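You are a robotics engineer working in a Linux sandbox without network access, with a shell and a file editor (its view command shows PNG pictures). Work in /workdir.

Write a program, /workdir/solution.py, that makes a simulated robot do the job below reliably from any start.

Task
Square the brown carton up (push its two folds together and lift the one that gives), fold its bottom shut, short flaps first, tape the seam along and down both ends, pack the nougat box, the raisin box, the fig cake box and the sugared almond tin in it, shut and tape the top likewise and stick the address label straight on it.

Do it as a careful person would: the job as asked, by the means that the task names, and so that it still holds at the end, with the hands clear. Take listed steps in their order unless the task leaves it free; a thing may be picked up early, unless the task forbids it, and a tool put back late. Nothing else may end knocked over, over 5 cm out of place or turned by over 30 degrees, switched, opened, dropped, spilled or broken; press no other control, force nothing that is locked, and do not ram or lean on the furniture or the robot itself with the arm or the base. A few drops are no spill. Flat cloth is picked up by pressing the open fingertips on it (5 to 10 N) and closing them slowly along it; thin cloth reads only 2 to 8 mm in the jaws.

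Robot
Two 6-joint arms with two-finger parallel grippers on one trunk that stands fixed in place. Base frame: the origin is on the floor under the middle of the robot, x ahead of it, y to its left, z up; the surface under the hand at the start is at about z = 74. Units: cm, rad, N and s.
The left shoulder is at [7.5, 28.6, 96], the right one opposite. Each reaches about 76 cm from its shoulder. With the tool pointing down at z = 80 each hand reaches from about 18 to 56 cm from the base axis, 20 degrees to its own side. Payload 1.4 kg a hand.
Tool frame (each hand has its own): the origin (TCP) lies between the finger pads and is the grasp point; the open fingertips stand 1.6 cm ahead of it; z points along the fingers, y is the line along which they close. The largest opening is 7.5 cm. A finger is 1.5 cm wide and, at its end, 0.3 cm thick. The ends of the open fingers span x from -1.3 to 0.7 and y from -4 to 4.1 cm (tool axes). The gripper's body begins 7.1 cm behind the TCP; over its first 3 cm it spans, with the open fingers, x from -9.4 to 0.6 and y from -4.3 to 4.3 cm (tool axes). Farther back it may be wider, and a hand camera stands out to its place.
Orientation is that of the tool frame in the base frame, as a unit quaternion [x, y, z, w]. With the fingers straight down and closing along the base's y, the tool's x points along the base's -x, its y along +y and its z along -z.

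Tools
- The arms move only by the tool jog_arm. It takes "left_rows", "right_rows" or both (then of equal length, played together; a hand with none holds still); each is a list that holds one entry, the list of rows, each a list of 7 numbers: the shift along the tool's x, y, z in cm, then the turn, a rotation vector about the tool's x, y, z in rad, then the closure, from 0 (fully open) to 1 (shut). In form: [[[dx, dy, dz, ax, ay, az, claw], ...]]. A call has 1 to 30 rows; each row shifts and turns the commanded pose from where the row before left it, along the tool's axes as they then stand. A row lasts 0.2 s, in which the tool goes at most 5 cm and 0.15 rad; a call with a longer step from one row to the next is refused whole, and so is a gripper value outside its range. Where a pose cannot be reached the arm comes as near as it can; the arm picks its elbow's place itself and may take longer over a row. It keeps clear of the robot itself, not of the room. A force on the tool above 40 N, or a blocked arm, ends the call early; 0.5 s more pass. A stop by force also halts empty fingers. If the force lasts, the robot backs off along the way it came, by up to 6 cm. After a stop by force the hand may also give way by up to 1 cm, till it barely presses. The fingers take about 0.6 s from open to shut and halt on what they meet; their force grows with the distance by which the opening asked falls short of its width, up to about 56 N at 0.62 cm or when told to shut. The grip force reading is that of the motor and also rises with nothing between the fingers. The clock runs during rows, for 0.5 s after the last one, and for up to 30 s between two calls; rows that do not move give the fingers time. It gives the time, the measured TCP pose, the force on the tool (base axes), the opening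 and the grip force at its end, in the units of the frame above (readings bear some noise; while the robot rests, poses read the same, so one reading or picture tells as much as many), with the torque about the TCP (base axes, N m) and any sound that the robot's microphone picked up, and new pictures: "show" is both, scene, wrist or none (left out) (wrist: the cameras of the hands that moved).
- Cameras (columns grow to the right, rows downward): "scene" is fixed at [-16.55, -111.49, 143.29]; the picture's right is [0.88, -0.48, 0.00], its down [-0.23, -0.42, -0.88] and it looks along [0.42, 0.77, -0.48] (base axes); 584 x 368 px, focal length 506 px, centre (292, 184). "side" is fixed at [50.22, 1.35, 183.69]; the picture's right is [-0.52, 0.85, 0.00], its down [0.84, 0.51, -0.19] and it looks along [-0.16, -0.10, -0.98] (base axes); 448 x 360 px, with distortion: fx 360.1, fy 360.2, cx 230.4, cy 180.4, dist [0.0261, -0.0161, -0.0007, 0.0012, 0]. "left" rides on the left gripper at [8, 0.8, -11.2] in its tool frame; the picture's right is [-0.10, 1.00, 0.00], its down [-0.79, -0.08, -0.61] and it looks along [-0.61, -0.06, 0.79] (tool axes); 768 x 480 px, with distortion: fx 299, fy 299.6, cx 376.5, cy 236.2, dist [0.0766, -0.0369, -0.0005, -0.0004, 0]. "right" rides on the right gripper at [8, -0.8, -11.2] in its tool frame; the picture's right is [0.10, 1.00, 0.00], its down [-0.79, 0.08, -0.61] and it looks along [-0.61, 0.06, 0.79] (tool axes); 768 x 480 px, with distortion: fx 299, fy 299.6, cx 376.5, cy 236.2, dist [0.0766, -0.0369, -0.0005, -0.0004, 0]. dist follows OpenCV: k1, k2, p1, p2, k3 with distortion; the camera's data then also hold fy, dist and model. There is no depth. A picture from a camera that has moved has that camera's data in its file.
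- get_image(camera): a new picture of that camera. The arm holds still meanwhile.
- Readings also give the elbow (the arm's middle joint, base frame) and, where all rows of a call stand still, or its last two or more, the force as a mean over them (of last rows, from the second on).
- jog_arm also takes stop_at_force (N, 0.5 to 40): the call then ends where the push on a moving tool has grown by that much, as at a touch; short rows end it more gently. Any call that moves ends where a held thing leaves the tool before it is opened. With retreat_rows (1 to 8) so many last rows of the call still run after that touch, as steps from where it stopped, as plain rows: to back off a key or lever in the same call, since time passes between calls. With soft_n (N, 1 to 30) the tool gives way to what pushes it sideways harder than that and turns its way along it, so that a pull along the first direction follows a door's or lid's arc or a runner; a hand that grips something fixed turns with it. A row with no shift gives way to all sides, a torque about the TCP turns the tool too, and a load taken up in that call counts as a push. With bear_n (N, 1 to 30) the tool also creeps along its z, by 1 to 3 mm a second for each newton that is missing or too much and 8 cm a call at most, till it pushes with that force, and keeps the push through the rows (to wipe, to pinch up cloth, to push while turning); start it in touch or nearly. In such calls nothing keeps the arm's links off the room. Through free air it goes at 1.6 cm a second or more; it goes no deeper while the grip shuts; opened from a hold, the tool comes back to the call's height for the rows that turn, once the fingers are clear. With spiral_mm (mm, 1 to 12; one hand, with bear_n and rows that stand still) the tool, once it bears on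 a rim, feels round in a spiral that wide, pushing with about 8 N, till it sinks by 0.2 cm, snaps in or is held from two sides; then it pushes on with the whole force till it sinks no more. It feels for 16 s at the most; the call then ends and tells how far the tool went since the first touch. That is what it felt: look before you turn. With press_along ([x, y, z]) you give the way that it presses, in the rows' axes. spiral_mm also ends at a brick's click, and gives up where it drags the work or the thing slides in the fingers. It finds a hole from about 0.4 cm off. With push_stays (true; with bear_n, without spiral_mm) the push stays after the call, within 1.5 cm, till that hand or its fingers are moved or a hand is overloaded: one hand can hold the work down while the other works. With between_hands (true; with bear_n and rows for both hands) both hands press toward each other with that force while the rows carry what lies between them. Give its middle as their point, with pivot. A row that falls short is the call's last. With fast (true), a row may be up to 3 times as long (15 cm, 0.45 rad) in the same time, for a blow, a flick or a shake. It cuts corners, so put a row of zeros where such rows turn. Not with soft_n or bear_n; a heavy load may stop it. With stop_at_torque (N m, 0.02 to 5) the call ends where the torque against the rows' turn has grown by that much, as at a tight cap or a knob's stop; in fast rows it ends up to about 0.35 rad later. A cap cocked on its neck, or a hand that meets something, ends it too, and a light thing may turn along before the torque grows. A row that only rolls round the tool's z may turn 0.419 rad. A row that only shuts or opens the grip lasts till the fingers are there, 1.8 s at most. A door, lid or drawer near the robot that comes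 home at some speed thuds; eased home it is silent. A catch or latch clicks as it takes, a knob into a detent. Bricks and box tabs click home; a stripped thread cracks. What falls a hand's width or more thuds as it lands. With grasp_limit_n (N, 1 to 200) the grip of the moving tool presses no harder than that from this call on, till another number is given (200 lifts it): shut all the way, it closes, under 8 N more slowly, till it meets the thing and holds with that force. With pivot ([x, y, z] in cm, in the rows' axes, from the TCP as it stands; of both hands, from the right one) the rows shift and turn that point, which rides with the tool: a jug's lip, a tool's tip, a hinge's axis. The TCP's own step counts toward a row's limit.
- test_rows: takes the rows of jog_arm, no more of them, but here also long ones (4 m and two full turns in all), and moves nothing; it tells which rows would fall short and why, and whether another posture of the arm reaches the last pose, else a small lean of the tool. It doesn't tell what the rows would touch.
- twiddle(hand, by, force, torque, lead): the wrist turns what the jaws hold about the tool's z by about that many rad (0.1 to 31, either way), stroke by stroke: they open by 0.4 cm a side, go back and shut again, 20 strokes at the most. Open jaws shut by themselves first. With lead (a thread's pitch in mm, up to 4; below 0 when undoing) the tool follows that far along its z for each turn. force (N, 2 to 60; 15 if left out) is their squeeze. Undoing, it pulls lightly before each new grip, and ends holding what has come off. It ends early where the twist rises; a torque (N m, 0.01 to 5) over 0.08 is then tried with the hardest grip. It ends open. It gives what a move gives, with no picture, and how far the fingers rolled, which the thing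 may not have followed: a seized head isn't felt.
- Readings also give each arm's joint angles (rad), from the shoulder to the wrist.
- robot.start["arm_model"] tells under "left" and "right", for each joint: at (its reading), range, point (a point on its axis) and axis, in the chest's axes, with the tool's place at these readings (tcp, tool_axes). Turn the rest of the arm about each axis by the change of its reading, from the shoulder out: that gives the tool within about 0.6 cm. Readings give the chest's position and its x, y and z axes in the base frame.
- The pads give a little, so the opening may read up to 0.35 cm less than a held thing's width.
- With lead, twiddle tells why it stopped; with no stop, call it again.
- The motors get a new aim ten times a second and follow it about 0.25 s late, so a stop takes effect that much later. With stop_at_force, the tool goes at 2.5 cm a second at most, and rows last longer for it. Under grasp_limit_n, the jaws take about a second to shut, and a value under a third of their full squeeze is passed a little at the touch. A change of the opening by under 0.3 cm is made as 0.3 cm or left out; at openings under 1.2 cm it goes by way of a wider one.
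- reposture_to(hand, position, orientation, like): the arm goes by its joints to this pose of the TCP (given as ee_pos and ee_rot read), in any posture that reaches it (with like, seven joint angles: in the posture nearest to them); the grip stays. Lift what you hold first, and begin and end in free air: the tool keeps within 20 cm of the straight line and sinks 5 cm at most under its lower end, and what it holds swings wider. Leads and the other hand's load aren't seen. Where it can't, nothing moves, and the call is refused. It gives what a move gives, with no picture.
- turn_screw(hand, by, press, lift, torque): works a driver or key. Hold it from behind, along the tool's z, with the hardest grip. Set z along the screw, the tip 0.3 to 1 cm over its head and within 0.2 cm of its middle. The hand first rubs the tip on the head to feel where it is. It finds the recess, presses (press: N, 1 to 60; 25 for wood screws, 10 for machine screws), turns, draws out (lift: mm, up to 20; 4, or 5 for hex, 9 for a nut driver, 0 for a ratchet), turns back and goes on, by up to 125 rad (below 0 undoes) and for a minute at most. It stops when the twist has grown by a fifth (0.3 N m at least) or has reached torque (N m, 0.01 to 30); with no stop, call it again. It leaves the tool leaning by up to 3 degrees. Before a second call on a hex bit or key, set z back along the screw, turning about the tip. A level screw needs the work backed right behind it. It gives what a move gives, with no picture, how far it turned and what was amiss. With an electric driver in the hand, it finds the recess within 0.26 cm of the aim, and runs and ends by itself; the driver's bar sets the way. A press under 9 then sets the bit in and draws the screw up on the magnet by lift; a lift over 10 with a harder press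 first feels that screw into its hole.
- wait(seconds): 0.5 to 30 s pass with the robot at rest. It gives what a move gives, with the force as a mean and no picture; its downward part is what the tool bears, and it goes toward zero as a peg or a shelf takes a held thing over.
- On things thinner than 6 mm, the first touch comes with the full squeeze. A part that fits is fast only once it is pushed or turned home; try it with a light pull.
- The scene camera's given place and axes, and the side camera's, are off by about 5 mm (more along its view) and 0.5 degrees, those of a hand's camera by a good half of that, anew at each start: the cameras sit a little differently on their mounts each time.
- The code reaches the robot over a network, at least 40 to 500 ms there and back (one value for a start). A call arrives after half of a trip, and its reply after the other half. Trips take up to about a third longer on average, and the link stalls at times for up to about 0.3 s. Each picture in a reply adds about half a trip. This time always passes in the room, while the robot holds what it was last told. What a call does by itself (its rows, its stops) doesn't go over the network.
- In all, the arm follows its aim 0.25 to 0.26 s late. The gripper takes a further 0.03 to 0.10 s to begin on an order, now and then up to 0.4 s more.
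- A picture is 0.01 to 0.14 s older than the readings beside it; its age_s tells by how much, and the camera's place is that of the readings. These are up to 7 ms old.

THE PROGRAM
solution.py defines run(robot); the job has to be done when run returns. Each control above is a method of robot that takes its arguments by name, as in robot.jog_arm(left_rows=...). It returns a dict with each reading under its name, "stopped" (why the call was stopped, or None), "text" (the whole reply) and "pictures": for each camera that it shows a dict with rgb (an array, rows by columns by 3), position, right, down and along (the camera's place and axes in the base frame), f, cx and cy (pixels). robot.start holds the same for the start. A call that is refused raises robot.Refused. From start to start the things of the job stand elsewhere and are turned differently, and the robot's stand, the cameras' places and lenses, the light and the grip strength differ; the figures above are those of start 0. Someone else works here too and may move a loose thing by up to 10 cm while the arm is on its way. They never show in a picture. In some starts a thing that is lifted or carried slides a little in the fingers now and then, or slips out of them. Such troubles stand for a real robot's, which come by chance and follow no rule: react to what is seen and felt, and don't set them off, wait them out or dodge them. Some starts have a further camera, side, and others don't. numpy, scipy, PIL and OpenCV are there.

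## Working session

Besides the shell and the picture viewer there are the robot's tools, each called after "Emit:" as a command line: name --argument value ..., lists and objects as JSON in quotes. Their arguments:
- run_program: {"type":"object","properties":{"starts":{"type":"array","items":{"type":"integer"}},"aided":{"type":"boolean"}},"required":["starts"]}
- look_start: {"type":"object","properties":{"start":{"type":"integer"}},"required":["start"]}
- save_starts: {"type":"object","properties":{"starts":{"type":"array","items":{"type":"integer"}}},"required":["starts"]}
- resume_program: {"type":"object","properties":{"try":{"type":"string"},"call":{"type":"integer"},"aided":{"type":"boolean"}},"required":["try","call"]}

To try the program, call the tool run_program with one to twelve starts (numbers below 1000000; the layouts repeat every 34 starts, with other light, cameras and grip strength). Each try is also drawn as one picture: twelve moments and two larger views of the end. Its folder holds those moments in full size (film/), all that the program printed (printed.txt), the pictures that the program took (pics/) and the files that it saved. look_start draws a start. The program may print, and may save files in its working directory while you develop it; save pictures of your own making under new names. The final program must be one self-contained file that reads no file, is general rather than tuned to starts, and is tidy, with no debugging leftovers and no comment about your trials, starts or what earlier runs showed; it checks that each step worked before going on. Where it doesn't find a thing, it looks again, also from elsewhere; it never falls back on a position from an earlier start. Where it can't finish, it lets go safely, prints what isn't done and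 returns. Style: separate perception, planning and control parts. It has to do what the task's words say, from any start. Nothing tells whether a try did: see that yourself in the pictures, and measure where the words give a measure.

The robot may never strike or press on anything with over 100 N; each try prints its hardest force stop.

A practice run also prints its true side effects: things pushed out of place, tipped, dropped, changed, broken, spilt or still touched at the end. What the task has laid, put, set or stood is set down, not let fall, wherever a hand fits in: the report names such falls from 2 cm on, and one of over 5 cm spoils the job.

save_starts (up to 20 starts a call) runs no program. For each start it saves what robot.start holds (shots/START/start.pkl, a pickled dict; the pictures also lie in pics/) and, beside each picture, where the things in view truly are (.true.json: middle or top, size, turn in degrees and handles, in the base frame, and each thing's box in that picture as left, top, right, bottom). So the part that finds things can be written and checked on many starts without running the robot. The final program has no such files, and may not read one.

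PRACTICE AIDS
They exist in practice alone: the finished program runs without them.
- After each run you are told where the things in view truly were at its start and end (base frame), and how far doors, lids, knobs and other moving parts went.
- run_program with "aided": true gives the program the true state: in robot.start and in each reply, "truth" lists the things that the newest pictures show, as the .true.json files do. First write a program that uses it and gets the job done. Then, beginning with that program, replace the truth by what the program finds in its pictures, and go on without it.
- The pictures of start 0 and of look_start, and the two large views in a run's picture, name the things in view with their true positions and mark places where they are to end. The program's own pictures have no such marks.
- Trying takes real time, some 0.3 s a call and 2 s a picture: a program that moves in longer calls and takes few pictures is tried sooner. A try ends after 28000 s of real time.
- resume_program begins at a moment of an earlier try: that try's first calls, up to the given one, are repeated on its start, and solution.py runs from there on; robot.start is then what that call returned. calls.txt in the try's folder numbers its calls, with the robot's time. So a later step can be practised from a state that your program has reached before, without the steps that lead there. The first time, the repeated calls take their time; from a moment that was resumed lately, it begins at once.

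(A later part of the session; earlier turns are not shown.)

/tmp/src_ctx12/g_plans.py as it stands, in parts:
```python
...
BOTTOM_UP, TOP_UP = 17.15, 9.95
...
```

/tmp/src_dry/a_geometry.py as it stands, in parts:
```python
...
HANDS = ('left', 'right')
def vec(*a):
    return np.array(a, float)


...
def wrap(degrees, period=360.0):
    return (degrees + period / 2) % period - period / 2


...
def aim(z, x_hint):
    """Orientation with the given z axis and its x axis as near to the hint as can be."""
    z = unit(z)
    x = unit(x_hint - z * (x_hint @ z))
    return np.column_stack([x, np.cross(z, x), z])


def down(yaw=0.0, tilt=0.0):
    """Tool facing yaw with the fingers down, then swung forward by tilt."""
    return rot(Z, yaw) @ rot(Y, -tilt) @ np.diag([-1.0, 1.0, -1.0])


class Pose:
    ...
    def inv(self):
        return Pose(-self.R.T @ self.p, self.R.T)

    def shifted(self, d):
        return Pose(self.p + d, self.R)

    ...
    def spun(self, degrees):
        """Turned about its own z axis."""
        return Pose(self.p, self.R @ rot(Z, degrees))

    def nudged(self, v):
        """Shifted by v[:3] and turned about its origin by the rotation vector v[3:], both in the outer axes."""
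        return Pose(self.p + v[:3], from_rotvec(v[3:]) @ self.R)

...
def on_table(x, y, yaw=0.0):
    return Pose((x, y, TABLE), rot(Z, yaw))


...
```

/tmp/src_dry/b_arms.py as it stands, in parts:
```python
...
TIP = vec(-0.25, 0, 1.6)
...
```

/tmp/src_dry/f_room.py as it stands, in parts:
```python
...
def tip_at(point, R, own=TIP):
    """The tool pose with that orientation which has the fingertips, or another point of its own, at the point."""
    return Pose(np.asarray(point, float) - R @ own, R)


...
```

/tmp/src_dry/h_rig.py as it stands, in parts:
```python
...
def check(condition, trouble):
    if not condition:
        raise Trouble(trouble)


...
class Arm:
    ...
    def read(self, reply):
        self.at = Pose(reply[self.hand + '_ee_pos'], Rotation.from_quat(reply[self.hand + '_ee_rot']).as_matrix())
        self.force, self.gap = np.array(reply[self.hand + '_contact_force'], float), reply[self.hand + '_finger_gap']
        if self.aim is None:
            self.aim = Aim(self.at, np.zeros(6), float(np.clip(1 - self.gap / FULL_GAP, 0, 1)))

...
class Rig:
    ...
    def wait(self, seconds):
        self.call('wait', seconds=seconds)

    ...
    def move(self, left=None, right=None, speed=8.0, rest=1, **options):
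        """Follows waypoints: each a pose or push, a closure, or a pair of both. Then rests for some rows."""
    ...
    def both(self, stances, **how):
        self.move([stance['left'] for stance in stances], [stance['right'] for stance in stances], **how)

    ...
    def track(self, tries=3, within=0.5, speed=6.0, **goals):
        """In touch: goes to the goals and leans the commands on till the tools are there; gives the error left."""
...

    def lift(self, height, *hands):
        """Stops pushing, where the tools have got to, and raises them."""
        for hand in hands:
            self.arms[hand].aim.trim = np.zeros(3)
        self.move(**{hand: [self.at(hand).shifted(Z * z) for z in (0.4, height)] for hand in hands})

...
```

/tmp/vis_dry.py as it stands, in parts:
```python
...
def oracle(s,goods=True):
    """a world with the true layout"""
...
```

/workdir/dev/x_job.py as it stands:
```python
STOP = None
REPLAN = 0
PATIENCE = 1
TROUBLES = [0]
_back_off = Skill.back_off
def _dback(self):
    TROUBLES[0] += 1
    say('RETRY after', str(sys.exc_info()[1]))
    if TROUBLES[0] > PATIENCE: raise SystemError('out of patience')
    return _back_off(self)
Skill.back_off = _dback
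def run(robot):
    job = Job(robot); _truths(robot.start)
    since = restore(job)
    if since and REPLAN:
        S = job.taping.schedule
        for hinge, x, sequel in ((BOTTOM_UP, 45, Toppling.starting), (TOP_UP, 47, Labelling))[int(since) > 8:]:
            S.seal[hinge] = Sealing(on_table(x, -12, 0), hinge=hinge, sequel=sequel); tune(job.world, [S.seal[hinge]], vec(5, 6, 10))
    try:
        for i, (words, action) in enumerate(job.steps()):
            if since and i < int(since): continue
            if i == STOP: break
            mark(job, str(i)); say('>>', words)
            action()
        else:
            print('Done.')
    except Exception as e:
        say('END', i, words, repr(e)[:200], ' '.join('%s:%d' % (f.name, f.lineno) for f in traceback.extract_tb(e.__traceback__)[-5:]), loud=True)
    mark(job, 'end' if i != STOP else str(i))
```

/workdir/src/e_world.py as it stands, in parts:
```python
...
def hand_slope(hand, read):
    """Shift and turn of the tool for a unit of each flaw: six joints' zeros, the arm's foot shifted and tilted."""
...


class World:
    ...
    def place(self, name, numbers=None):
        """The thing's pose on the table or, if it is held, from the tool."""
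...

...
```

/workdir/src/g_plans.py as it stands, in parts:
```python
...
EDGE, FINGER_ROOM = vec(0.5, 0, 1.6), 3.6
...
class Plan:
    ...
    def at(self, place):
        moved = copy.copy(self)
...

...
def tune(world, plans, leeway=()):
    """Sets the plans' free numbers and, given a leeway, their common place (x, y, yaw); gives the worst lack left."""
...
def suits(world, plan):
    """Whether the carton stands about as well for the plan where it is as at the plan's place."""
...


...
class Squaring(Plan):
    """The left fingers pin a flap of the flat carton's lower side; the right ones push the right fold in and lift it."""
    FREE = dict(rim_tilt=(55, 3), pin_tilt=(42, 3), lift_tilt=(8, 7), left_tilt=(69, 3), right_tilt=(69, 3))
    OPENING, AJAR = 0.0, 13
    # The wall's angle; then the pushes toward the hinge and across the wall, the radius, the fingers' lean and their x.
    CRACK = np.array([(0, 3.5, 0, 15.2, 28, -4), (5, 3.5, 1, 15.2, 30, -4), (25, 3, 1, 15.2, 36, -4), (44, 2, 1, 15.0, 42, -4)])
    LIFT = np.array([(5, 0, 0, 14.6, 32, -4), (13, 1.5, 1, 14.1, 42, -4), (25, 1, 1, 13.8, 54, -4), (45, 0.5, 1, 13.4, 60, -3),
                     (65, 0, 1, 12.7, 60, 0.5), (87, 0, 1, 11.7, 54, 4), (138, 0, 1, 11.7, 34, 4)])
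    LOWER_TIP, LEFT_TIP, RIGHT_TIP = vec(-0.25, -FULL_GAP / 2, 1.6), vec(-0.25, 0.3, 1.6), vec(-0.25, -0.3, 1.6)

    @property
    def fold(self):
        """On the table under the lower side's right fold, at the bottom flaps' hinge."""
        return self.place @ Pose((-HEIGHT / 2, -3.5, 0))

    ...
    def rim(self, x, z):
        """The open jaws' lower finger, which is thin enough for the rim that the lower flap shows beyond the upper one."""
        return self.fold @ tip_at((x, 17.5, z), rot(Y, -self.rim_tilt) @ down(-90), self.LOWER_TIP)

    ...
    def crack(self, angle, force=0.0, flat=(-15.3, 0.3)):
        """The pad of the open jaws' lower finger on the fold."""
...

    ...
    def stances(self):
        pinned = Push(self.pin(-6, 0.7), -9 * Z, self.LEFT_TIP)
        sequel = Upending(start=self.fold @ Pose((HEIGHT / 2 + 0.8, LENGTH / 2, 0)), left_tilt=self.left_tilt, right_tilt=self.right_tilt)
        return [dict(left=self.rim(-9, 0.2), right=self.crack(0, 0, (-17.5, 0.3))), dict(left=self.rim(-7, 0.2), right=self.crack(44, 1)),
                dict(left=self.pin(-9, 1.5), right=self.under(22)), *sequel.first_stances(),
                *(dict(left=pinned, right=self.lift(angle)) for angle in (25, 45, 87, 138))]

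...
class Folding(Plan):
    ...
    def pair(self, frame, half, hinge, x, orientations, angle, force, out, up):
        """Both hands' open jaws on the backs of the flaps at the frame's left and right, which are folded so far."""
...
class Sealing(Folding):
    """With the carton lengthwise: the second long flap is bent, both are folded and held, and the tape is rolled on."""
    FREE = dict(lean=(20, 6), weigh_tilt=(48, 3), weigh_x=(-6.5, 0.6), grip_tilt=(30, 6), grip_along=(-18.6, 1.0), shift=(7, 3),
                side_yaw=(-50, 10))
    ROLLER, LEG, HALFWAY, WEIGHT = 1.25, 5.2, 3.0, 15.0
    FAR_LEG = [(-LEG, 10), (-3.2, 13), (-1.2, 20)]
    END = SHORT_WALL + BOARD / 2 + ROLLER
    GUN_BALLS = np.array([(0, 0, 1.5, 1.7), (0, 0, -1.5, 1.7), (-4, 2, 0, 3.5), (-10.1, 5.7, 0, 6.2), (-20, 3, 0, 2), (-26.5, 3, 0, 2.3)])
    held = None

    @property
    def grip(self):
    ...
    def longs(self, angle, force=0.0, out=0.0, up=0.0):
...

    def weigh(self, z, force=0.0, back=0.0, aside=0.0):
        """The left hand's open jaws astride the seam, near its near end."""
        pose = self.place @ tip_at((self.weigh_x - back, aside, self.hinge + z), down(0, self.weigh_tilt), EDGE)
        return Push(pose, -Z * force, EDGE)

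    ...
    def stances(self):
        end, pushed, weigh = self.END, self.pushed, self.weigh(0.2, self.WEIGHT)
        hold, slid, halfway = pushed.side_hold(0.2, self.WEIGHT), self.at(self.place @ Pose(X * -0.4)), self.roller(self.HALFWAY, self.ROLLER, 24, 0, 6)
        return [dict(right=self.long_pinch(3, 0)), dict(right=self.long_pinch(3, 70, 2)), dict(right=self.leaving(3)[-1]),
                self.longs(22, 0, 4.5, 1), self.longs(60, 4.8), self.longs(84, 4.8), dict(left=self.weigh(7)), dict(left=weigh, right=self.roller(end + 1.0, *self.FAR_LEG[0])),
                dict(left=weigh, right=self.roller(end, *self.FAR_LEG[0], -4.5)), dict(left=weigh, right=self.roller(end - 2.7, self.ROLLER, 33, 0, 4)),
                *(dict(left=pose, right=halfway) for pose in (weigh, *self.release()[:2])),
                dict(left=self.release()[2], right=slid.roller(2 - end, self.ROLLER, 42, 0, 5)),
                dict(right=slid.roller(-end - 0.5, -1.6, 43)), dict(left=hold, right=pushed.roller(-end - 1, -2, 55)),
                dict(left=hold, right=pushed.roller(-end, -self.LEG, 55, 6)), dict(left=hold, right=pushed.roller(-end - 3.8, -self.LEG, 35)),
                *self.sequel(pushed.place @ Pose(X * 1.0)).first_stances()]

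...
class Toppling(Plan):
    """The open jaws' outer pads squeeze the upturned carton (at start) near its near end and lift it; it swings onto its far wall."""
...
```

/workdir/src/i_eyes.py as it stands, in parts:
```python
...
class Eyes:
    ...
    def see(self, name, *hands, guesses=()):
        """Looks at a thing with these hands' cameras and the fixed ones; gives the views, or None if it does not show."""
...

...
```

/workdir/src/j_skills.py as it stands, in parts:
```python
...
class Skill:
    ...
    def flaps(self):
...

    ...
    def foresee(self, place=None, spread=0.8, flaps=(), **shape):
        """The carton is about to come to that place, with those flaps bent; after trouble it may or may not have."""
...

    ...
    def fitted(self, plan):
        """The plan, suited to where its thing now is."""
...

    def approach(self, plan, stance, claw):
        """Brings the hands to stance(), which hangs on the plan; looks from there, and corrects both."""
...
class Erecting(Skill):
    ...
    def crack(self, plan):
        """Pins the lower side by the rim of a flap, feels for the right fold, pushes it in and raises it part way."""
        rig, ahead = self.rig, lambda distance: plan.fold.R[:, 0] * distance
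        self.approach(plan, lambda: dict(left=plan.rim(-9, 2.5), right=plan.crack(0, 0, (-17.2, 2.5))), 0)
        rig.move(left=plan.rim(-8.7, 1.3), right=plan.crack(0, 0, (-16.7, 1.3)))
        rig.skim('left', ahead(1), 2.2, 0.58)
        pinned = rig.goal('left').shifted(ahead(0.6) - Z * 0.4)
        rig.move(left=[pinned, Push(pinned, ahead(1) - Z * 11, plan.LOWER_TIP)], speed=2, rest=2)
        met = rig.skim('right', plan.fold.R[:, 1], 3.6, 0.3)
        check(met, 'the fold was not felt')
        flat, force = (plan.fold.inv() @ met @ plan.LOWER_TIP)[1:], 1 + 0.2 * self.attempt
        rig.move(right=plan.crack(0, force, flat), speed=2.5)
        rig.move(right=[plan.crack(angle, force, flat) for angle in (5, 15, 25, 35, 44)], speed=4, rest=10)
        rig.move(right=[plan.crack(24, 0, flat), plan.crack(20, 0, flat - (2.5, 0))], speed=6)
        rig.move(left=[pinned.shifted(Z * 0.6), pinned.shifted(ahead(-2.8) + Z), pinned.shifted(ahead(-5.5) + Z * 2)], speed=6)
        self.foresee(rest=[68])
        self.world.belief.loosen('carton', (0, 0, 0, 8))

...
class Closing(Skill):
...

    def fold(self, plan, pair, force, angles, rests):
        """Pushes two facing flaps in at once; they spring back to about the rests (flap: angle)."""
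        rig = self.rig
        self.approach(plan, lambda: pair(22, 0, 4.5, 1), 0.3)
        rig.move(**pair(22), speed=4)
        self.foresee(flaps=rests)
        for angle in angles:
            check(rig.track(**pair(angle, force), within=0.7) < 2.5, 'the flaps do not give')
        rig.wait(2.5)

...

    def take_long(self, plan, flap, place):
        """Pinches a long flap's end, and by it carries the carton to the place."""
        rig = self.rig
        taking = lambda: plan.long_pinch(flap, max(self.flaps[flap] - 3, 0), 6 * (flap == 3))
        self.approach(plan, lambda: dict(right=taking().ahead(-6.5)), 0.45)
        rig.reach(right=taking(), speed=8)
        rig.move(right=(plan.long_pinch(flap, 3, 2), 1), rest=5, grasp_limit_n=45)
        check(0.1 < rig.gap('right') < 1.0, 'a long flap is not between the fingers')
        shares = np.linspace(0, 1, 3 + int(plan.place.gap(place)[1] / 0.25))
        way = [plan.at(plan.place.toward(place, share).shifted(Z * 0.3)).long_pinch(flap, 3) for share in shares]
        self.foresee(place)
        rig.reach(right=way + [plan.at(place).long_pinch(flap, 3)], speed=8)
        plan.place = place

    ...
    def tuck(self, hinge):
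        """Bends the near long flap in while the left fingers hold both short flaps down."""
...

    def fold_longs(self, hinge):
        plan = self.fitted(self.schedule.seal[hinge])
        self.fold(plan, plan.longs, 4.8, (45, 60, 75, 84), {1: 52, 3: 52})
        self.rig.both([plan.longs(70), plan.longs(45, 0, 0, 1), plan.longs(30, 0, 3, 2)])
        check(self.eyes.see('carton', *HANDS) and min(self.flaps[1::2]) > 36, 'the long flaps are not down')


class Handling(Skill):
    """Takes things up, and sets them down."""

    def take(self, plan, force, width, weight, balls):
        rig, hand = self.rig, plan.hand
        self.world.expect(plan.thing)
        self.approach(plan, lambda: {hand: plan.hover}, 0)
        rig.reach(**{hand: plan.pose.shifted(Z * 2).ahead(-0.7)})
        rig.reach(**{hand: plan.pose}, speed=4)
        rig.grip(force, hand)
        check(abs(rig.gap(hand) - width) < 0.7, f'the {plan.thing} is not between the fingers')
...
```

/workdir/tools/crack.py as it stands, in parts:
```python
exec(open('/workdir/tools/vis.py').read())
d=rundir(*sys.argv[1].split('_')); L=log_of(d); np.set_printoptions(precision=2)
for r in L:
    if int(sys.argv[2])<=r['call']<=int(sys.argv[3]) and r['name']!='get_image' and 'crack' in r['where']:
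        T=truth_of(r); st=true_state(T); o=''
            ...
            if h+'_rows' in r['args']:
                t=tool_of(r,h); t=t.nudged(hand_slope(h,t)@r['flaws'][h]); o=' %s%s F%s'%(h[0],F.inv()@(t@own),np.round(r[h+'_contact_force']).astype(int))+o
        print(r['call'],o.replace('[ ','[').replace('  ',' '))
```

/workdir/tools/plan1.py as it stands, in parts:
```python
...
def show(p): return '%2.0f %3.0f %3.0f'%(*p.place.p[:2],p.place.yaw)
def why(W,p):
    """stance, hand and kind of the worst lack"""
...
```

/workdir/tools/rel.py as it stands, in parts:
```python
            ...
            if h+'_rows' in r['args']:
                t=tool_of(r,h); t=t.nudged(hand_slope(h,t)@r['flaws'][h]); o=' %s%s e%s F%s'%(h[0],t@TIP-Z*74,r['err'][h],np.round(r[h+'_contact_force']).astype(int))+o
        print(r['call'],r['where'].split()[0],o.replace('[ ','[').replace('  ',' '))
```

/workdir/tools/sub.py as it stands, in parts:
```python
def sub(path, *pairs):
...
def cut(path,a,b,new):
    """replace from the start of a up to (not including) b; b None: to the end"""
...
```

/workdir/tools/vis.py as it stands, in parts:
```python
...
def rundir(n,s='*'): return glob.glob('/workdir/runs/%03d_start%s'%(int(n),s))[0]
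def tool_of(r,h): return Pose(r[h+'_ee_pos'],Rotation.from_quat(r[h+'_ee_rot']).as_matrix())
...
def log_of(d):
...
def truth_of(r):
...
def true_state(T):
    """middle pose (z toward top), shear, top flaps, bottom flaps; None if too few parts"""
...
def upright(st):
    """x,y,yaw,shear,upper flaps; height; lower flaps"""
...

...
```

```bash
cd /workdir; cat > tools/up2.py <<'E'
# up2.py run a b: tips in the standing carton's true frame, per call
exec(open('/workdir/tools/vis.py').read())
d=rundir(*sys.argv[1].split('_')); L=log_of(d); np.set_printoptions(precision=1)
for r in L:
    if int(sys.argv[2])<=r['call']<=int(sys.argv[3]) and r['name']!='get_image':
        T=truth_of(r); st=true_state(T); u=st and upright(st); o=''; F=on_table(0,0)
        if u:
            u=u[0]; F=on_table(u[0],u[1],wrap(2*u[2])/2 if len(sys.argv)<5 else u[2]); o=' c%s sh%.0f f%s'%(u[:3],u[3],np.round(u[4:]))
        for h in HANDS[::-1]:
            if h+'_rows' in r['args']:
                t=tool_of(r,h); t=t.nudged(hand_slope(h,t)@r['flaws'][h]); o=' %s%s e%s F%s'%(h[0],F.inv()@(t@TIP),r['err'][h],np.round(r[h+'_contact_force']).astype(int))+o
        print(r['call'],r['where'].split()[0][:9],re.sub(r' +',' ',o).replace('[ ','[').replace('. ',' ').replace('.]',']'),r.get('heard') or '')
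E
sed -i '2i import re' tools/up2.py; python3 tools/up2.py 108 312 332; python3 tools/up2.py 108 236 250; python3 tools/crack.py 108 120 132
```

```text
312 approach:  r[-2 -11 22.9] e[-0 -0.1 0.2] F[0 0 0] c[42.9 -11.9 -1.2] sh-1 f[86 28 87 36] 
313 approach:  l[-2.1 10.5 22.8] e[0.1 -0.2 0.3] F[-1 1 0] c[42.9 -11.9 -1.1] sh-1 f[86 28 87 36] 
318 approach:  l[-2.1 10.4 22.7] e[0.2 -0.1 0.3] F[0 0 0] r[-1.9 -11 22.9] e[-0.2 -0 0.2] F[1 0 0] c[42.9 -11.9 -1.1] sh-1 f[86 28 87 36] 
319 approach:  l[-1.9 10.3 23.1] e[-0 0.1 -0 ] F[-2 2 -1] r[-2.1 -11 23.1] e[0 -0 0] F[2 -1 1] c[42.9 -11.9 -1.1] sh-1 f[86 28 87 36] 
320 fold:2310  l[-1.9 6 21.9] e[-0 -0.1 0.2] F[-2 1 -1] r[-2.2 -6.3 22.2] e[0.2 -0.2 -0.1] F[2 0 0] c[42.9 -11.9 -1.1] sh-1 f[86 28 87 36] 
321 fold:2313  l[-2.2 4.1 20.7] e[0.1 -0.7 0.7] F[-2 6 2] r[-2.5 -4.4 20.9] e[0.4 0.5 0.4] F[1 -5 3] c[42.8 -12 -1.5] sh-0 f[87 50 87 52] 
322 fold:2313  l[-2.2 4 20.6] e[0.1 -0.6 0.8] F[-1 7 1] r[-2.5 -4.3 20.8] e[0.4 0.3 0.6] F[-2 -5 2] c[42.8 -12 -1.5] sh-0 f[87 53 87 54] 
323 fold:2313  l[-2.2 3.9 20.7] e[0 -0.3 0.6] F[-1 5 0] r[-2.5 -3.9 21.3] e[0.3 0.1 0.1] F[-1 -3 0] c[42.9 -12.2 -1.5] sh-0 f[87 52 87 52] 
324 fold:2313  l[-2.2 3.6 20.2] e[-0.2 -1.4 0.5] F[-1 8 3] r[-2.4 -3 20.6] e[0.1 0.7 0.1] F[1 -6 4] c[42.9 -12.2 -1.5] sh-0 f[88 62 88 65] 
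325 fold:2313  l[-2.3 3.2 20.2] e[-0.1 -0.7 0.5] F[0 7 4] r[-2.4 -1.9 20.7] e[0.1 0.1 0.1] F[0 -5 3] c[42.9 -12.6 -1.5] sh-0 f[88 64 88 69] 
326 fold:2313  l[-2.3 2.7 20.5] e[-0.1 0.1 0.2] F[0 7 3] r[-2.5 -1.6 20.6] e[0.1 -0 0.1] F[0 -4 4] c[42.9 -12.9 -1.5] sh-0 f[88 63 88 71] 
327 fold:2313  l[-2.4 2.5 19.8] e[-0.1 -0.3 -0.5] F[1 8 8] r[-2.4 -1.2 19 ] e[0 0.2 0.3] F[0 -7 4] c[42.9 -12.9 -1.5] sh-0 f[89 73 89 86] 
328 fold:2313  l[-2.3 2.4 19.3] e[-0.1 -0.4 -0.9] F[1 10 9] r[-2.3 -1 18.5] e[-0.1 0.3 -0.1] F[-1 -9 6] c[42.9 -12.9 -1.5] sh-0 f[90 80 90 90] 
329 fold:2313  l[-2.3 2.4 19.3] e[-0.1 -0.3 -0.8] F[0 13 11] r[-2.3 -1 18.5] e[-0.1 0.3 -0.1] F[-2 -10 8] c[42.9 -12.9 -1.5] sh-0 f[90 81 90 90] 
330 fold:2313  l[-2.4 2.3 19.1] e[-0.1 -0.2 -0.7] F[-1 15 12] r[-2.2 -0.9 18.6] e[-0.2 0.2 -0.1] F[-2 -12 8] c[42.9 -13 -1.5] sh-0 f[90 82 90 90] 
331 fold:2314  c[42.9 -13 -1.5] sh-0 f[90 82 90 90] 
332 fold_long  l[-0.2 9.8 23.6] e[-0.1 1.7 0.2] F[1 0 1] r[-2 -4.1 24 ] e[-0.3 -1.1 -0.2] F[-2 1 0] c[42.5 -15.3 6.5] sh-1 f[88 47 88 50] 
236 approach:  l[14 -0.4 22.7] e[0.1 -0 0.1] F[1 0 1] r[-14.4 0.2 22.4] e[0 -0.1 0.3] F[-2 0 0] c[41.1 -3 68.5] sh-3 f[25 0 26 0] 
237 approach:  l[14 -0.4 22.7] e[0.1 -0 0.1] F[0 0 0] r[-14.4 0 22.8] e[-0.1 -0 -0.1] F[-1 1 -1] c[41.1 -3 68.5] sh-3 f[25 0 26 0] 
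238 fold:2310  l[9.6 -0.5 21.9] e[-0.1 -0 -0.1] F[2 0 0] r[-10.1 0.1 21.6] e[0.1 0 0.1] F[0 0 0] c[41.1 -3 68.5] sh-3 f[25 0 26 0] 
239 fold:2313  l[8.4 -0.4 21.2] e[-0.2 -0.4 0 ] F[3 3 3] r[-8.5 0.1 21 ] e[0.2 0.2 0.2] F[-2 -2 1] c[41 -3.1 68.5] sh-3 f[38 0 35 0] 
240 fold:2313  l[7.4 -0.2 20.3] e[-0.6 -1.2 0.2] F[3 4 4] r[-7.3 0.1 20.1] e[0.5 1 0.5] F[-3 -6 2] c[41 -3.2 68.4] sh-3 f[55 -0 52 -0] 
241 fold:2313  l[6.9 -0.2 20.1] e[-0.4 -0.7 0.4] F[3 4 2] r[-6.9 0.1 19.7] e[0.4 0.6 0.8] F[-2 -5 2] c[41 -3.2 68.5] sh-3 f[60 -1 58 -0] 
242 fold:2313  l[6.5 -0.2 20.3] e[-0.1 -0.2 0.2] F[4 4 1] r[-5.8 0 20.5] e[-0 -0.2 0.1] F[-3 -3 1] c[40.9 -3.4 68.5] sh-3 f[61 -1 58 -0] 
243 fold:2313  l[5.7 -0.2 19.1] e[-0.3 -0.5 -0.3] F[2 4 4] r[-5.1 0 18.9] e[0.2 0.1 0.1] F[0 -4 3] c[40.9 -3.4 68.2] sh-3 f[80 -1 76 -1] 
244 fold:2313  l[3.6 -0.8 17 ] e[0.1 1.3 -0.5] F[2 0 4] r[-4.1 -0.7 17.1] e[-0.4 -0.5 -0.4] F[0 0 3] c[40.5 -3.2 68.3] sh-2 f[103 -4 94 -1] 
245 fold:2313  l[3.6 -0.6 16.3] e[0.7 1.1 0.3] F[0 -1 4] r[-4.4 -0.8 16.4] e[-0.1 -0.3 0.2] F[1 1 3] c[40.1 -3.1 68.4] sh-2 f[109 -4 101 -1] 
246 fold:2313  l[4.3 -0.6 16.2] e[0.5 0.4 0.3] F[0 -2 2] r[-4.5 -0.9 16.4] e[-0.1 -0.3 0.2] F[0 2 3] c[40.1 -3 68.3] sh-2 f[111 -4 101 -1] 
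247 fold:2313  l[5.8 -1.1 15 ] e[-0.3 -0.3 -0.7] F[0 -2 6] r[-5.8 -0.6 14.6] e[0.2 -0 -0.2] F[1 2 3] c[40.3 -2.8 68.6] sh-1 f[128 -5 121 -1] 
248 fold:2313  l[6.1 -1 14.4] e[-0.1 -0.4 -0.2] F[0 -2 4] r[-5.6 -0.9 14.5] e[0.2 0.1 -0.1] F[1 3 3] c[40 -3 68.6] sh-3 f[135 -5 122 -1] 
249 fold:2314  c[40 -3 68.6] sh-3 f[135 -5 122 -1] 
250 fold_shor  l[14.8 -3.4 23.8] e[0.1 0 0.4] F[-2 0 -1] r[-16.7 0.3 24.3] e[-0.1 -0.1 -0.3] F[1 1 1] c[40 -1.9 74.1] sh-3 f[78 -1 71 -1] 
120  r[-8.58 -16.4  2.2 ] F[1 0 0] c[49.53 -12.75] y-1.5 sh88
121  r[-8.74 -16.07  2.03] F[2 0 0] c[49.53 -12.75] y-1.5 sh88
122  r[-8.77 -15.71  2.01] F[1 -1 0] c[49.53 -12.74] y-1.4 sh88
123  r[-8.82 -15.53  1.95] F[3 -1 -2] c[49.53 -12.74] y-1.4 sh88
124  r[-8.83 -15.31  2.02] F[1 -1 0] c[49.53 -12.74] y-1.4 sh88
125  r[-8.82 -15.26  1.99] F[2 -2 0] c[49.53 -12.74] y-1.4 sh88
126  r[-8.82 -15.24  1.98] F[1 -2 -1] c[49.53 -12.74] y-1.4 sh88
127  r[-8.86 -15.25  2.32] F[0 -2 0] c[49.56 -12.71] y-1.3 sh87
128  r[-8.91 -13.84 12.41] F[0 -4 -3] c[49.66 -10.99] y-1.3 sh51
129  r[-8.91 -17.28  7.55] F[-1 1 1] c[49.65 -12.51] y-1.2 sh78
130  l[-17.34 13.04  1.86] F[1 -1 -2] c[49.65 -12.51] y-1.2 sh78
```

```bash
cd /workdir; python3 tools/rel.py 108 139 146 | cut -c1-170; python3 - <<'E'
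exec(open('/workdir/tools/sub.py').read())
sub('src/g_plans.py',("(25, 3, 1, 15.2, 36, -4), (44, 2, 1, 15.0, 42, -4)])","(25, 3, 1, 15.2, 36, -4), (44, 2, 1, 15.0, 42, -4),\n                      (62, 1.2, 1.3, 14.6, 46, -4)])"),
 ("tip_at((x, 17.5, z)","tip_at((x, 19.3, z)"),("right=self.crack(44, 1))","right=self.crack(62, 1))"),("OPENING, AJAR = 0.0, 13","OPENING, AJAR = 0.0, 10"),
 ("weigh_x=(-6.5, 0.6), grip_tilt","weigh_x=(-6.5, 0.6), weigh_yaw=(-10, 7), grip_tilt"),
 ("(-18.6, 1.0), shift=(7, 3),\n                side_yaw","(-18.6, 1.0),\n                shift=(7, 3), side_yaw"),
 ("down(0, self.weigh_tilt), EDGE)","down(self.weigh_yaw, self.weigh_tilt), EDGE)"))
sub('src/j_skills.py',("(5, 15, 25, 35, 44)]","(5, 15, 25, 35, 44, 53, 62)]"),("[plan.crack(24, 0, flat), plan.crack(20, 0, flat - (2.5, 0))]","[plan.crack(44, 0, flat), plan.crack(30, 0, flat - (0.5, 0)), plan.crack(25, 0, flat - (3, 0))]"),
 ("2.2, 0.58)","2.2, 0.55)"),("self.foresee(rest=[68])","self.foresee(rest=[65])"))
cut('src/j_skills.py',"    def fold(self, plan, pair","    def take_long(",'''    def fold(self, plan, pair, force, angles, rests, place):
        """Pushes two facing flaps in at once, which spring back to about the rests (flap: angle); held between the hands
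        from the second angle on, the carton is drawn to the place."""
        rig = self.rig
        self.approach(plan, lambda: pair(22, 0, 4.5, 1), 0.3)
        rig.move(**pair(22), speed=4)
        self.foresee(place, flaps=rests)
        for i, angle in enumerate(angles):
            plan.place = place if i > 1 else plan.place
            check(rig.track(**pair(angle, force), within=0.7) < 2.5, 'the flaps do not give')
        rig.wait(2.5)
        rig.relax(*HANDS)
        rest = min(rests.values())
        rig.both([pair(rest + 20), pair(rest, 0, 0, 1.5), pair(rest - 25, 0, 1, 2.2), pair(15, 0, 3.5, 2)])
        seen = self.eyes.see('carton', *HANDS)
        check(seen and all(self.flaps[flap] > 0.7 * rest for flap in rests), 'the flaps have not stayed down')

    def fold_shorts(self, hinge):
        plan = self.fitted(self.schedule.tuck[hinge])
        self.fold(plan, plan.shorts, 3.1, (38, 55, 75, 98, 122 if hinge == BOTTOM_UP else 110), {0: 70, 2: 70}, plan.place)

''')
cut('src/j_skills.py',"    def fold_longs(self, hinge):","\n\nclass Handling",'''    def fold_longs(self, hinge):
        station = self.schedule.seal[hinge]
        plan = self.fitted(station)
        self.fold(plan, plan.longs, 6.0, (45, 62, 64, 75, 84), {1: 51, 3: 51}, station.place)
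        check(self.attempt > 1 or suits(self.world, station), 'the carton has left its place')
''')
sub('src/h_rig.py',('''    def lift(self, height, *hands):
        """Stops pushing, where the tools have got to, and raises them."""
        for hand in hands:
            self.arms[hand].aim.trim = np.zeros(3)
''','''    def relax(self, *hands):
        """Takes back what tracking has added to the commands."""
        for hand in hands:
            self.arms[hand].aim.trim = np.zeros(3)

    def lift(self, height, *hands):
        """Stops pushing, where the tools have got to, and raises them."""
        self.relax(*hands)
'''))
E
cat > /tmp/t.py <<'E'
__name__='x'
exec(open('/workdir/tools/plan1.py').read())
W=oracle(4)
for hinge,x,sq in ((BOTTOM_UP,46,Toppling.starting),(TOP_UP,47,Labelling)):
    p=Sealing(on_table(x,-11,0),hinge=hinge,sequel=sq); tune(W,[p],vec(5,6,10)); print(show(p),'%.1f'%p.lack,why(W,p),{k:round(getattr(p,k),1) for k in p.FREE})
    for d in ((0,-3,8),(0,2,-5),(-2,0,0),(2,0,0),(0,-2,0),(0,0,6),(0,0,-6)):
        q=p.at(p.place.shifted(vec(*d[:2],0)).spun(d[2])); tune(W,[q]); print('   ',d,'%.1f'%q.lack,why(W,q),round(q.weigh_yaw))
E
python3 /tmp/t.py
```

```text
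139 approach:2146  r[40.2 -32.6  1.7] e[-0.1 0.  0. ] F[0 0 -1] l[35.6 -7.  1.6] e[-0.1 -0.2 0. ] F[0 0 0] c[49.6 -12.5  2.1] y-1.2/1 sh78
140 raise_wall:2228  l[38.3 -7.4 1.7] e[0.1 0.2 -0.4] F[-2 2 0] c[49.9 -12.6  2. ] y-1.7/0 sh78
141 raise_wall:2228  l[38.6 -7.5 1.6] e[-0.2 0.3 -0.3] F[0 2 1] c[50.1 -12.7  2. ] y-1.7/0 sh78
142 raise_wall:2228  l[38.6 -7.5 1.5] e[-0.2 0.3 -0.1] F[0 -2 0] c[50.2 -12.7  2. ] y-1.7/0 sh78
143 raise_wall:2229  l[38.7 -7.2 -0. ] e[0.2 -0.1 0.4] F[-2 1 10] c[50.2 -12.7  1.9] y-1.7/0 sh78
144 raise_wall:2230  r[48.7 -17.2 12.3] e[-0.2 0.2 -0. ] F[-2 -2 1] c[50.5 -5.4 7.9] y-1.1/-0 sh2
145 raise_wall:2233  r[48.6 -8.4 8.7] e[0.1 0.8 -0.4] F[-3 -5 3] c[50.6 0.2 5.6] y-1.0/-0 sh-45
146 raise_wall:2234  r[45.2 -20.9 11.9] e[0.2 -0.1 0.3] F[0 0 0] c[50.5 -6.  7.8] y-1.0/0 sh6
44 -12  -2 0.2  {'lean': np.float64(20.0), 'weigh_tilt': np.float64(48.0), 'weigh_x': np.float64(-6.5), 'weigh_yaw': np.float64(-10.0), 'grip_tilt': np.float64(28.9), 'grip_along': np.float64(-18.5), 'shift': np.float64(8.3), 'side_yaw': np.float64(-50.0)}
    (0, -3, 8) 10.5 1rJ2,3rJ3,7rJ9,8rJ11 -18
    (0, 2, -5) 5.9 1rJ2,13rJ5,14rJ6,17rJ3 -10
    (-2, 0, 0) 1.0  -11
    (2, 0, 0) 1.5  -10
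    (0, -2, 0) 0.7  -10
    (0, 0, 6) 5.0 7rJ5,8rJ3 -10
    (0, 0, -6) 4.8 1rJ2,13rJ4,14rJ5,17rJ2 -10
47 -13  -4 1.4  {'lean': np.float64(20.0), 'weigh_tilt': np.float64(48.0), 'weigh_x': np.float64(-6.5), 'weigh_yaw': np.float64(-10.0), 'grip_tilt': np.float64(33.1), 'grip_along': np.float64(-18.7), 'shift': np.float64(10.7), 'side_yaw': np.float64(-50.0)}
    (0, -3, 8) 9.1 0rJ2,1rT6,3rJ2,7rJ9,8rJ7 -10
    (0, 2, -5) 5.4 1rJ2,10rJ2,11rJ2,12rJ2,13rJ5,14rJ5,17rJ3 -10
    (-2, 0, 0) 3.1 2rT3,14rJ2 -10
    (2, 0, 0) 2.8 7rJ3 -10
    (0, -2, 0) 1.4  -10
    (0, 0, 6) 6.6 1rT4,7rJ7,8rJ4 -10
    (0, 0, -6) 4.4 1rJ2,13rJ4,14rJ4,17rJ2 -10
```

```bash
cd /workdir; python3 - <<'E'
exec(open('/workdir/tools/sub.py').read())
sub('src/g_plans.py',("self.longs(60, 4.8), self.longs(84, 4.8), dict(left=self.weigh(7)), dict(left=weigh,","self.longs(60, 6), self.longs(84, 6), dict(left=self.weigh(7)),\n                dict(left=weigh,"))
sub('dev/x_job.py',("    if since and REPLAN:","""    if since and int(since) > 0:
        S = job.taping.schedule
        for p in [*vars(S).values(), *S.seal.values(), *S.tuck.values()]:
            if isinstance(p, Plan):
                for k, (usual, _) in p.FREE.items(): vars(p).setdefault(k, usual)
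    if since and REPLAN:"""))
E
python3 tools/dry.py "[4]"; python3 tools/build.py dev/x_job.py 108:9 STOP=None PATIENCE=1; cat tools/tape.py
```

```text
4 sim 1127 calls 470 pics 204 cpu 41 fig(35,46) sug(45,45) slidelr1.0 bring fig(41,34) bring | 
resume 108_start38 311
2859 lines
# tape.py run a b: roller against the true carton
exec(open('/workdir/tools/vis.py').read())
d=rundir(*sys.argv[1].split('_')); L=log_of(d); S=pickle.load(open(d+'/states.pkl','rb')); np.set_printoptions(precision=1)
F=sorted(glob.glob(d+'/fit*.pkl')); Ws=[(int(f[-7:-4]),_unflat(pickle.load(open(f,'rb')))[0]) for f in F]; Ws=[(c,w) for c,w in Ws if 'gun' in w.held]
for r in L:
    if int(sys.argv[2])<=r['call']<=int(sys.argv[3]) and r['name']!='get_image' and Ws:
        W=min(Ws,key=lambda cw:abs(cw[0]-r['call']))[1]
        T=truth_of(r); st=true_state(T); tl=lambda h:(lambda t:t.nudged(hand_slope(h,t)@r['flaws'][h]))(tool_of(r,h))
        G=tl('right')@W.place('gun')@GUN_ROLLER; o='%d %s'%(r['call'],[w for w in r['where'].split() if not w.startswith('roll')][0].split(':')[0][-9:])
        if st:
            M=st[0]; up=M.R[2,2]>0; K=Pose(M.p,M.R if up else M.R@rot(X,180)); K=K if K.R[0,0]>0 else K.spun(180)
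            o+=' c%s y%.0f tip%.1f roller%s'%(M.p[:2],K.yaw,math.degrees(math.asin(K.R[2,0])),K.inv()@G.p-Z*5.0)+' fl%s'%(st[2] if up else st[3])[1::2].round()
        else: o+=' abs%s'%G.p
        if 'red tape gun' in T: o+=' gun%s'%(T['red tape gun']['centre']-G@vec(-13.6,4.8,0))
        print((o+' s%.0f F%s l%.1f %s'%(math.degrees(math.asin(G.R[0,0])),np.round(r['right_contact_force']).astype(int),(tl('left')@EDGE)[2]-74,r.get('heard') or '')).replace('[ ','[').replace('  ',' ').replace('. ',' '))
```

Emit:
resume_program --try "runs/108_start38" --call 311 --aided true

```text
start 38: the program ran to its end; ended at 867 s after 206 calls; force stops 0; side effects: none; picture: runs/109_start38/film.png
truly, at the start (base frame, cm): brown carton middle [43.4, -6.1, 74.2], turned -66.0 degrees; nougat box middle [40.1, 35.7, 75.2], turned -11.0 degrees; brown carton inside top [39.5, -7.8, 81.8], turned -66.0 degrees; raisin box middle [33.5, 25.7, 75.8], turned 76.0 degrees; fig cake box middle [38.0, 13.7, 75.5], turned -26.0 degrees; sugared almond tin middle [50.4, 13.6, 76.9], turned -109.0 degrees; address label middle [59.6, 22.3, 81.5], turned -100.0 degrees; brown carton left bottom flap middle [34.4, -6.2, 74.8], turned to 0.0 degrees (shut 90.0, open 0.0); brown carton front bottom flap middle [35.5, -9.6, 74.2], turned to 0.0 degrees (shut 90.0, open 0.0); brown carton left wall middle [42.0, -2.9, 74.8], turned to 2.0 degrees (shut 90.0, open 0.0); brown carton left top flap middle [49.5, 0.4, 74.8], turned to 0.0 degrees (shut 90.0, open 0.0); brown carton back bottom flap middle [41.5, -23.3, 75.1], turned to 0.0 degrees (shut 90.0, open 0.0); brown carton front top flap middle [51.3, -2.7, 74.2], turned to 0.0 degrees (shut 90.0, open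 0.0); brown carton back wall middle [49.4, -19.9, 75.1], turned to 178.0 degrees (shut 90.0, open 0.0); brown carton right bottom flap middle [43.2, -26.4, 74.4], turned to -0.0 degrees (shut 90.0, open 0.0); brown carton right wall middle [50.8, -23.1, 74.4], turned to 2.0 degrees (shut 90.0, open 0.0)
truly, at the end (base frame, cm): brown carton middle [50.8, 1.8, 85.4], turned -102.0 degrees; nougat box middle [40.1, 35.7, 75.2], turned -11.0 degrees; brown carton inside top [53.3, -6.6, 85.3], turned -102.0 degrees; raisin box middle [33.5, 25.7, 75.8], turned 76.0 degrees; fig cake box middle [35.1, 46.0, 75.5], turned 0.0 degrees; sugared almond tin middle [43.7, 45.2, 76.9], turned -19.0 degrees; address label middle [59.6, 22.3, 81.5], turned -100.0 degrees; brown carton back top flap middle [39.2, -11.4, 85.3], turned to 0.4 degrees (shut 90.0, open 0.0); brown carton front top flap middle [42.3, 3.6, 85.4], turned to 0.8 degrees (shut 90.0, open 0.0); brown carton right top flap middle [41.1, -4.0, 96.4], turned to 1.4 degrees (shut 90.0, open 0.0); brown carton back wall middle [47.6, -13.2, 85.3], turned to 90.3 degrees (shut 90.0, open 0.0); brown carton left top flap middle [41.1, -4.0, 74.3], turned to 1.2 degrees (shut 90.0, open 0.0); brown carton right wall middle [49.2, -5.8, 96.5], turned to 89.7 degrees (shut 90.0, open 0.0); brown carton back bottom flap middle [53.1, -10.5, 85.4], turned to 90.1 degrees (shut 90.0, open 0.0); brown carton left wall middle [49.2, -5.6, 74.2], turned to 89.7 degrees (shut 90.0, open 0.0); brown carton front bottom flap middle [54.7, -2.9, 85.4], turned to 90.1 degrees (shut 90.0, open 0.0)
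truly, parts that move: brown carton left bottom flap turns from 90 (shut) to 0 (open) degrees: 0 at the start, -1 to 134.9 on the way, 89.8 at the end; brown carton front bottom flap turns from 90 (shut) to 0 (open) degrees: 0 at the start, -4.8 to 90.3 on the way, 90.1 at the end; brown carton left wall turns from 90 (shut) to 0 (open) degrees: 2 at the start, 2 to 135 on the way, 89.7 at the end; brown carton left top flap turns from 90 (shut) to 0 (open) degrees: 0 at the start, 0 to 3.9 on the way, 1.2 at the end; brown carton back bottom flap turns from 90 (shut) to 0 (open) degrees: 0 at the start, -6.1 to 90.3 on the way, 90.1 at the end; brown carton front top flap turns from 90 (shut) to 0 (open) degrees: 0 at the start, -2.8 to 4.7 on the way, 0.8 at the end; brown carton back wall turns from 90 (shut) to 0 (open) degrees: 178 at the start, 45 to 178 on the way, 90.3 at the end; brown carton right bottom flap turns from 90 (shut) to 0 (open) degrees: -0 at the start, -1.3 to 122 on the way, 89.8 at the end
#484 !! right row 26 (row 26: the arm would meet the robot's body; short by 0.4 cm and 0.0 rad) approach:2147 roll_up:2261 right:2251
#489 !! right row 1 (row 1: the arm would meet the robot's body; short by 1.5 cm and 0.0 rad) approach:2152 roll_up:2261 right:2251
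#492 !! right row 1 (row 1: the arm would meet the robot's body; short by 1.5 cm and 0.017 rad) roll_up:2262 right:2251 insist:2094
#492 TROUBLE a hand fell short of its goal roll_up:2262 right:2251 insist:2094 TRUE [47.3 -5.5 85.4] z-axis 160/-0 sh 0 T[1 1 0 1] B[nan 90 90 90]
#517 TROUBLE a flap is not between the fingers pinch:2157 roll_up:2263 right:2251 TRUE [49.2 -5.7 85.4] z-axis 168/0 sh 0 T[1 0 1 1] B[nan 90 90 90]
#517 END 13 stand it top up SystemError('out of patience') run:2852 insist:2098 _dback:2832
```

```bash
cd /workdir; cut -c1-200 runs/109_start38/trace.txt | grep -v "== mark"
```

```text
#311 >> fold the long bottom flaps
#317 see carton lrss [42.7 -12.2 -1.5 -2.2 90.6 29.6 85.3 36.7] -> [42.7 -12.3 -1.8 -2 91.1 29 85.4 36.5] 131 0.82 TRUE [42.9 -11.9 86.4] yaw -1 sh -1 up[86 28 87 36] low[nan 0 nan 2] 0s
#335 see carton lrss [42.9 -12 -2 -2 91.1 51 85.4 51 ] -> [42.8 -13 -2.4 -1.4 91.5 50.6 85 50.8] 123 0.82 TRUE [43 -12.7 86.4] yaw -2 sh -0 up[87 50 87 50] low[nan 0 nan 2] 0s
#335 >> tape the bottom
#340 see gun rss [55.4 -50.5 22.7] -> [55.4 -50.6 22.7] 75 0.74 TRUE [52.8 -52.3 76.9] y23.0 t0 0s
#356 see carton lrss [42.8 -13 -2.4 -1.4 91.5 50.6 85 50.8] -> [42.8 -13 -2.3 -1.3 87.1 50.7 86.9 49.7] 121 0.80 TRUE [42.9 -12.7 86.4] yaw -2 sh -0 up[87 50 87 50] low[nan nan -0 nan] gun [0.3 0.2 -0
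#369 heard rip
#375 see carton lrss [42.5 -13 -2.3 -1.3 90 88 90 88 ] -> [42.7 -12.8 -1.8 -1 90 86.5 89.9 86.2] 89 0.81 TRUE [42.8 -12.6 86.4] yaw -1 sh -0 up[90 88 90 90] low[nan 0 -0 2] gun [0.4 0.2 -0.3 -1.2 -1.5
#379 heard rip
#380 heard rip
#381 heard rip
#386 see carton lrss [42.7 -12.8 -1.8 -1 90 88 90 88 ] -> [42.7 -12.9 -1.8 -1.1 90 87.7 89.7 90.3] 104 0.81 TRUE [42.8 -12.5 86.4] yaw -1 sh -0 up[90 90 90 90] low[nan 0 -0 nan] gun [0.3 0.2 -0.4 -1 -
#387 heard rip, rip
#388 heard rip, rip
#389 heard rip
#404 see carton lss [50.7 -13.1 -1.8 -1.1 90 88 90 88 ] -> [51.1 -12.9 0.2 -1.1 90 87.7 90 87.4] 91 0.77 TRUE [51.2 -12.5 86.4] yaw 1 sh -0 up[90 90 90 90] low[nan 0 -0 nan] 0s
#411 heard rip
#413 heard rip
#417 heard snap
#422 see carton lss [60.9 -12.8 0.2 -1.1 90 87.7 90 87.4] -> [63.9 -8.5 -2.5 -0.6 90 88.6 89.8 86.9] 89 0.79 TRUE [63.9 -8 86.4] yaw -1 sh -0 up[90 90 90 90] low[nan -0 -0 1] 0s
#422 >> put the tape gun back
#429 >> lay it on its end
#435 see carton lrss [63.9 -8.5 -2.5 -0.6 90 88.6 89.8 86.9] -> [63.9 -8.5 -2.3 -0.4 89.8 88.7 88.5 89.1] 126 0.83 TRUE [63.9 -8 86.4] yaw -1 sh -0 up[nan 90 90 90] low[nan -0 -0 1] 0s
#451 see carton lrss [48.3 -4 0.1] -> [47 -3.8 -4.2] 120 0.83 TRUE [47 -3.4 85.4] z-axis 176/-0 sh 0 T[1 1 -0 -0] B[nan 90 90 90] 0s
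#451 >> stand it top up
#456 see carton rss [47 -3.8 -4.2] -> [47 -3.8 -4.4] 117 0.85 TRUE [47 -3.4 85.4] z-axis 176/-0 sh 0 T[1 1 -0 -0] B[nan 90 90 90] 0s
#476 see carton lrss [48.3 -4 0.1] -> [47.6 -5.6 -11.1] 90 0.67 TRUE [47.6 -5.8 85.4] z-axis 164/-0 sh 0 T[1 1 0 1] B[nan 90 90 nan] 0s
#482 see carton lrss [47.6 -5.6 -11.1] -> [47.3 -5.8 -20.1] 120 0.85 TRUE [47.3 -5.5 85.4] z-axis 160/-0 sh 0 T[1 1 0 1] B[nan 90 90 90] 0s
#484 !! right row 26 (row 26: the arm would meet the robot's body; short by 0.4 cm and 0.0 rad) approach:2147 roll_up:2261 right:2251
#488 see carton lrss [47.3 -5.8 -20.1] -> [47.4 -5.9 -20.4] 132 0.86 TRUE [47.3 -5.5 85.4] z-axis 160/-0 sh 0 T[1 1 0 1] B[nan 90 90 90] 0s
#489 !! right row 1 (row 1: the arm would meet the robot's body; short by 1.5 cm and 0.0 rad) approach:2152 roll_up:2261 right:2251
#492 !! right row 1 (row 1: the arm would meet the robot's body; short by 1.5 cm and 0.017 rad) roll_up:2262 right:2251 insist:2094
#492 TROUBLE a hand fell short of its goal roll_up:2262 right:2251 insist:2094 TRUE [47.3 -5.5 85.4] z-axis 160/-0 sh 0 T[1 1 0 1] B[nan 90 90 90]
#492 RETRY after None
#504 see carton lrss [47.4 -5.9 -20.4] -> [47.3 -5.8 -20.4] 137 0.85 TRUE [47.3 -5.5 85.4] z-axis 160/-0 sh 0 T[nan 1 0 1] B[nan 90 90 nan] 0s
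#510 see carton lrss [47.3 -5.8 -20.4] -> [47.3 -5.8 -20.3] 140 0.87 TRUE [47.3 -5.5 85.4] z-axis 160/-0 sh 0 T[1 1 0 1] B[nan 90 90 nan] 0s
#517 TROUBLE a flap is not between the fingers pinch:2157 roll_up:2263 right:2251 TRUE [49.2 -5.7 85.4] z-axis 168/0 sh 0 T[1 0 1 1] B[nan 90 90 90]
#517 RETRY after None
#517 END 13 stand it top up SystemError('out of patience') run:2852 insist:2098 _dback:2832
```

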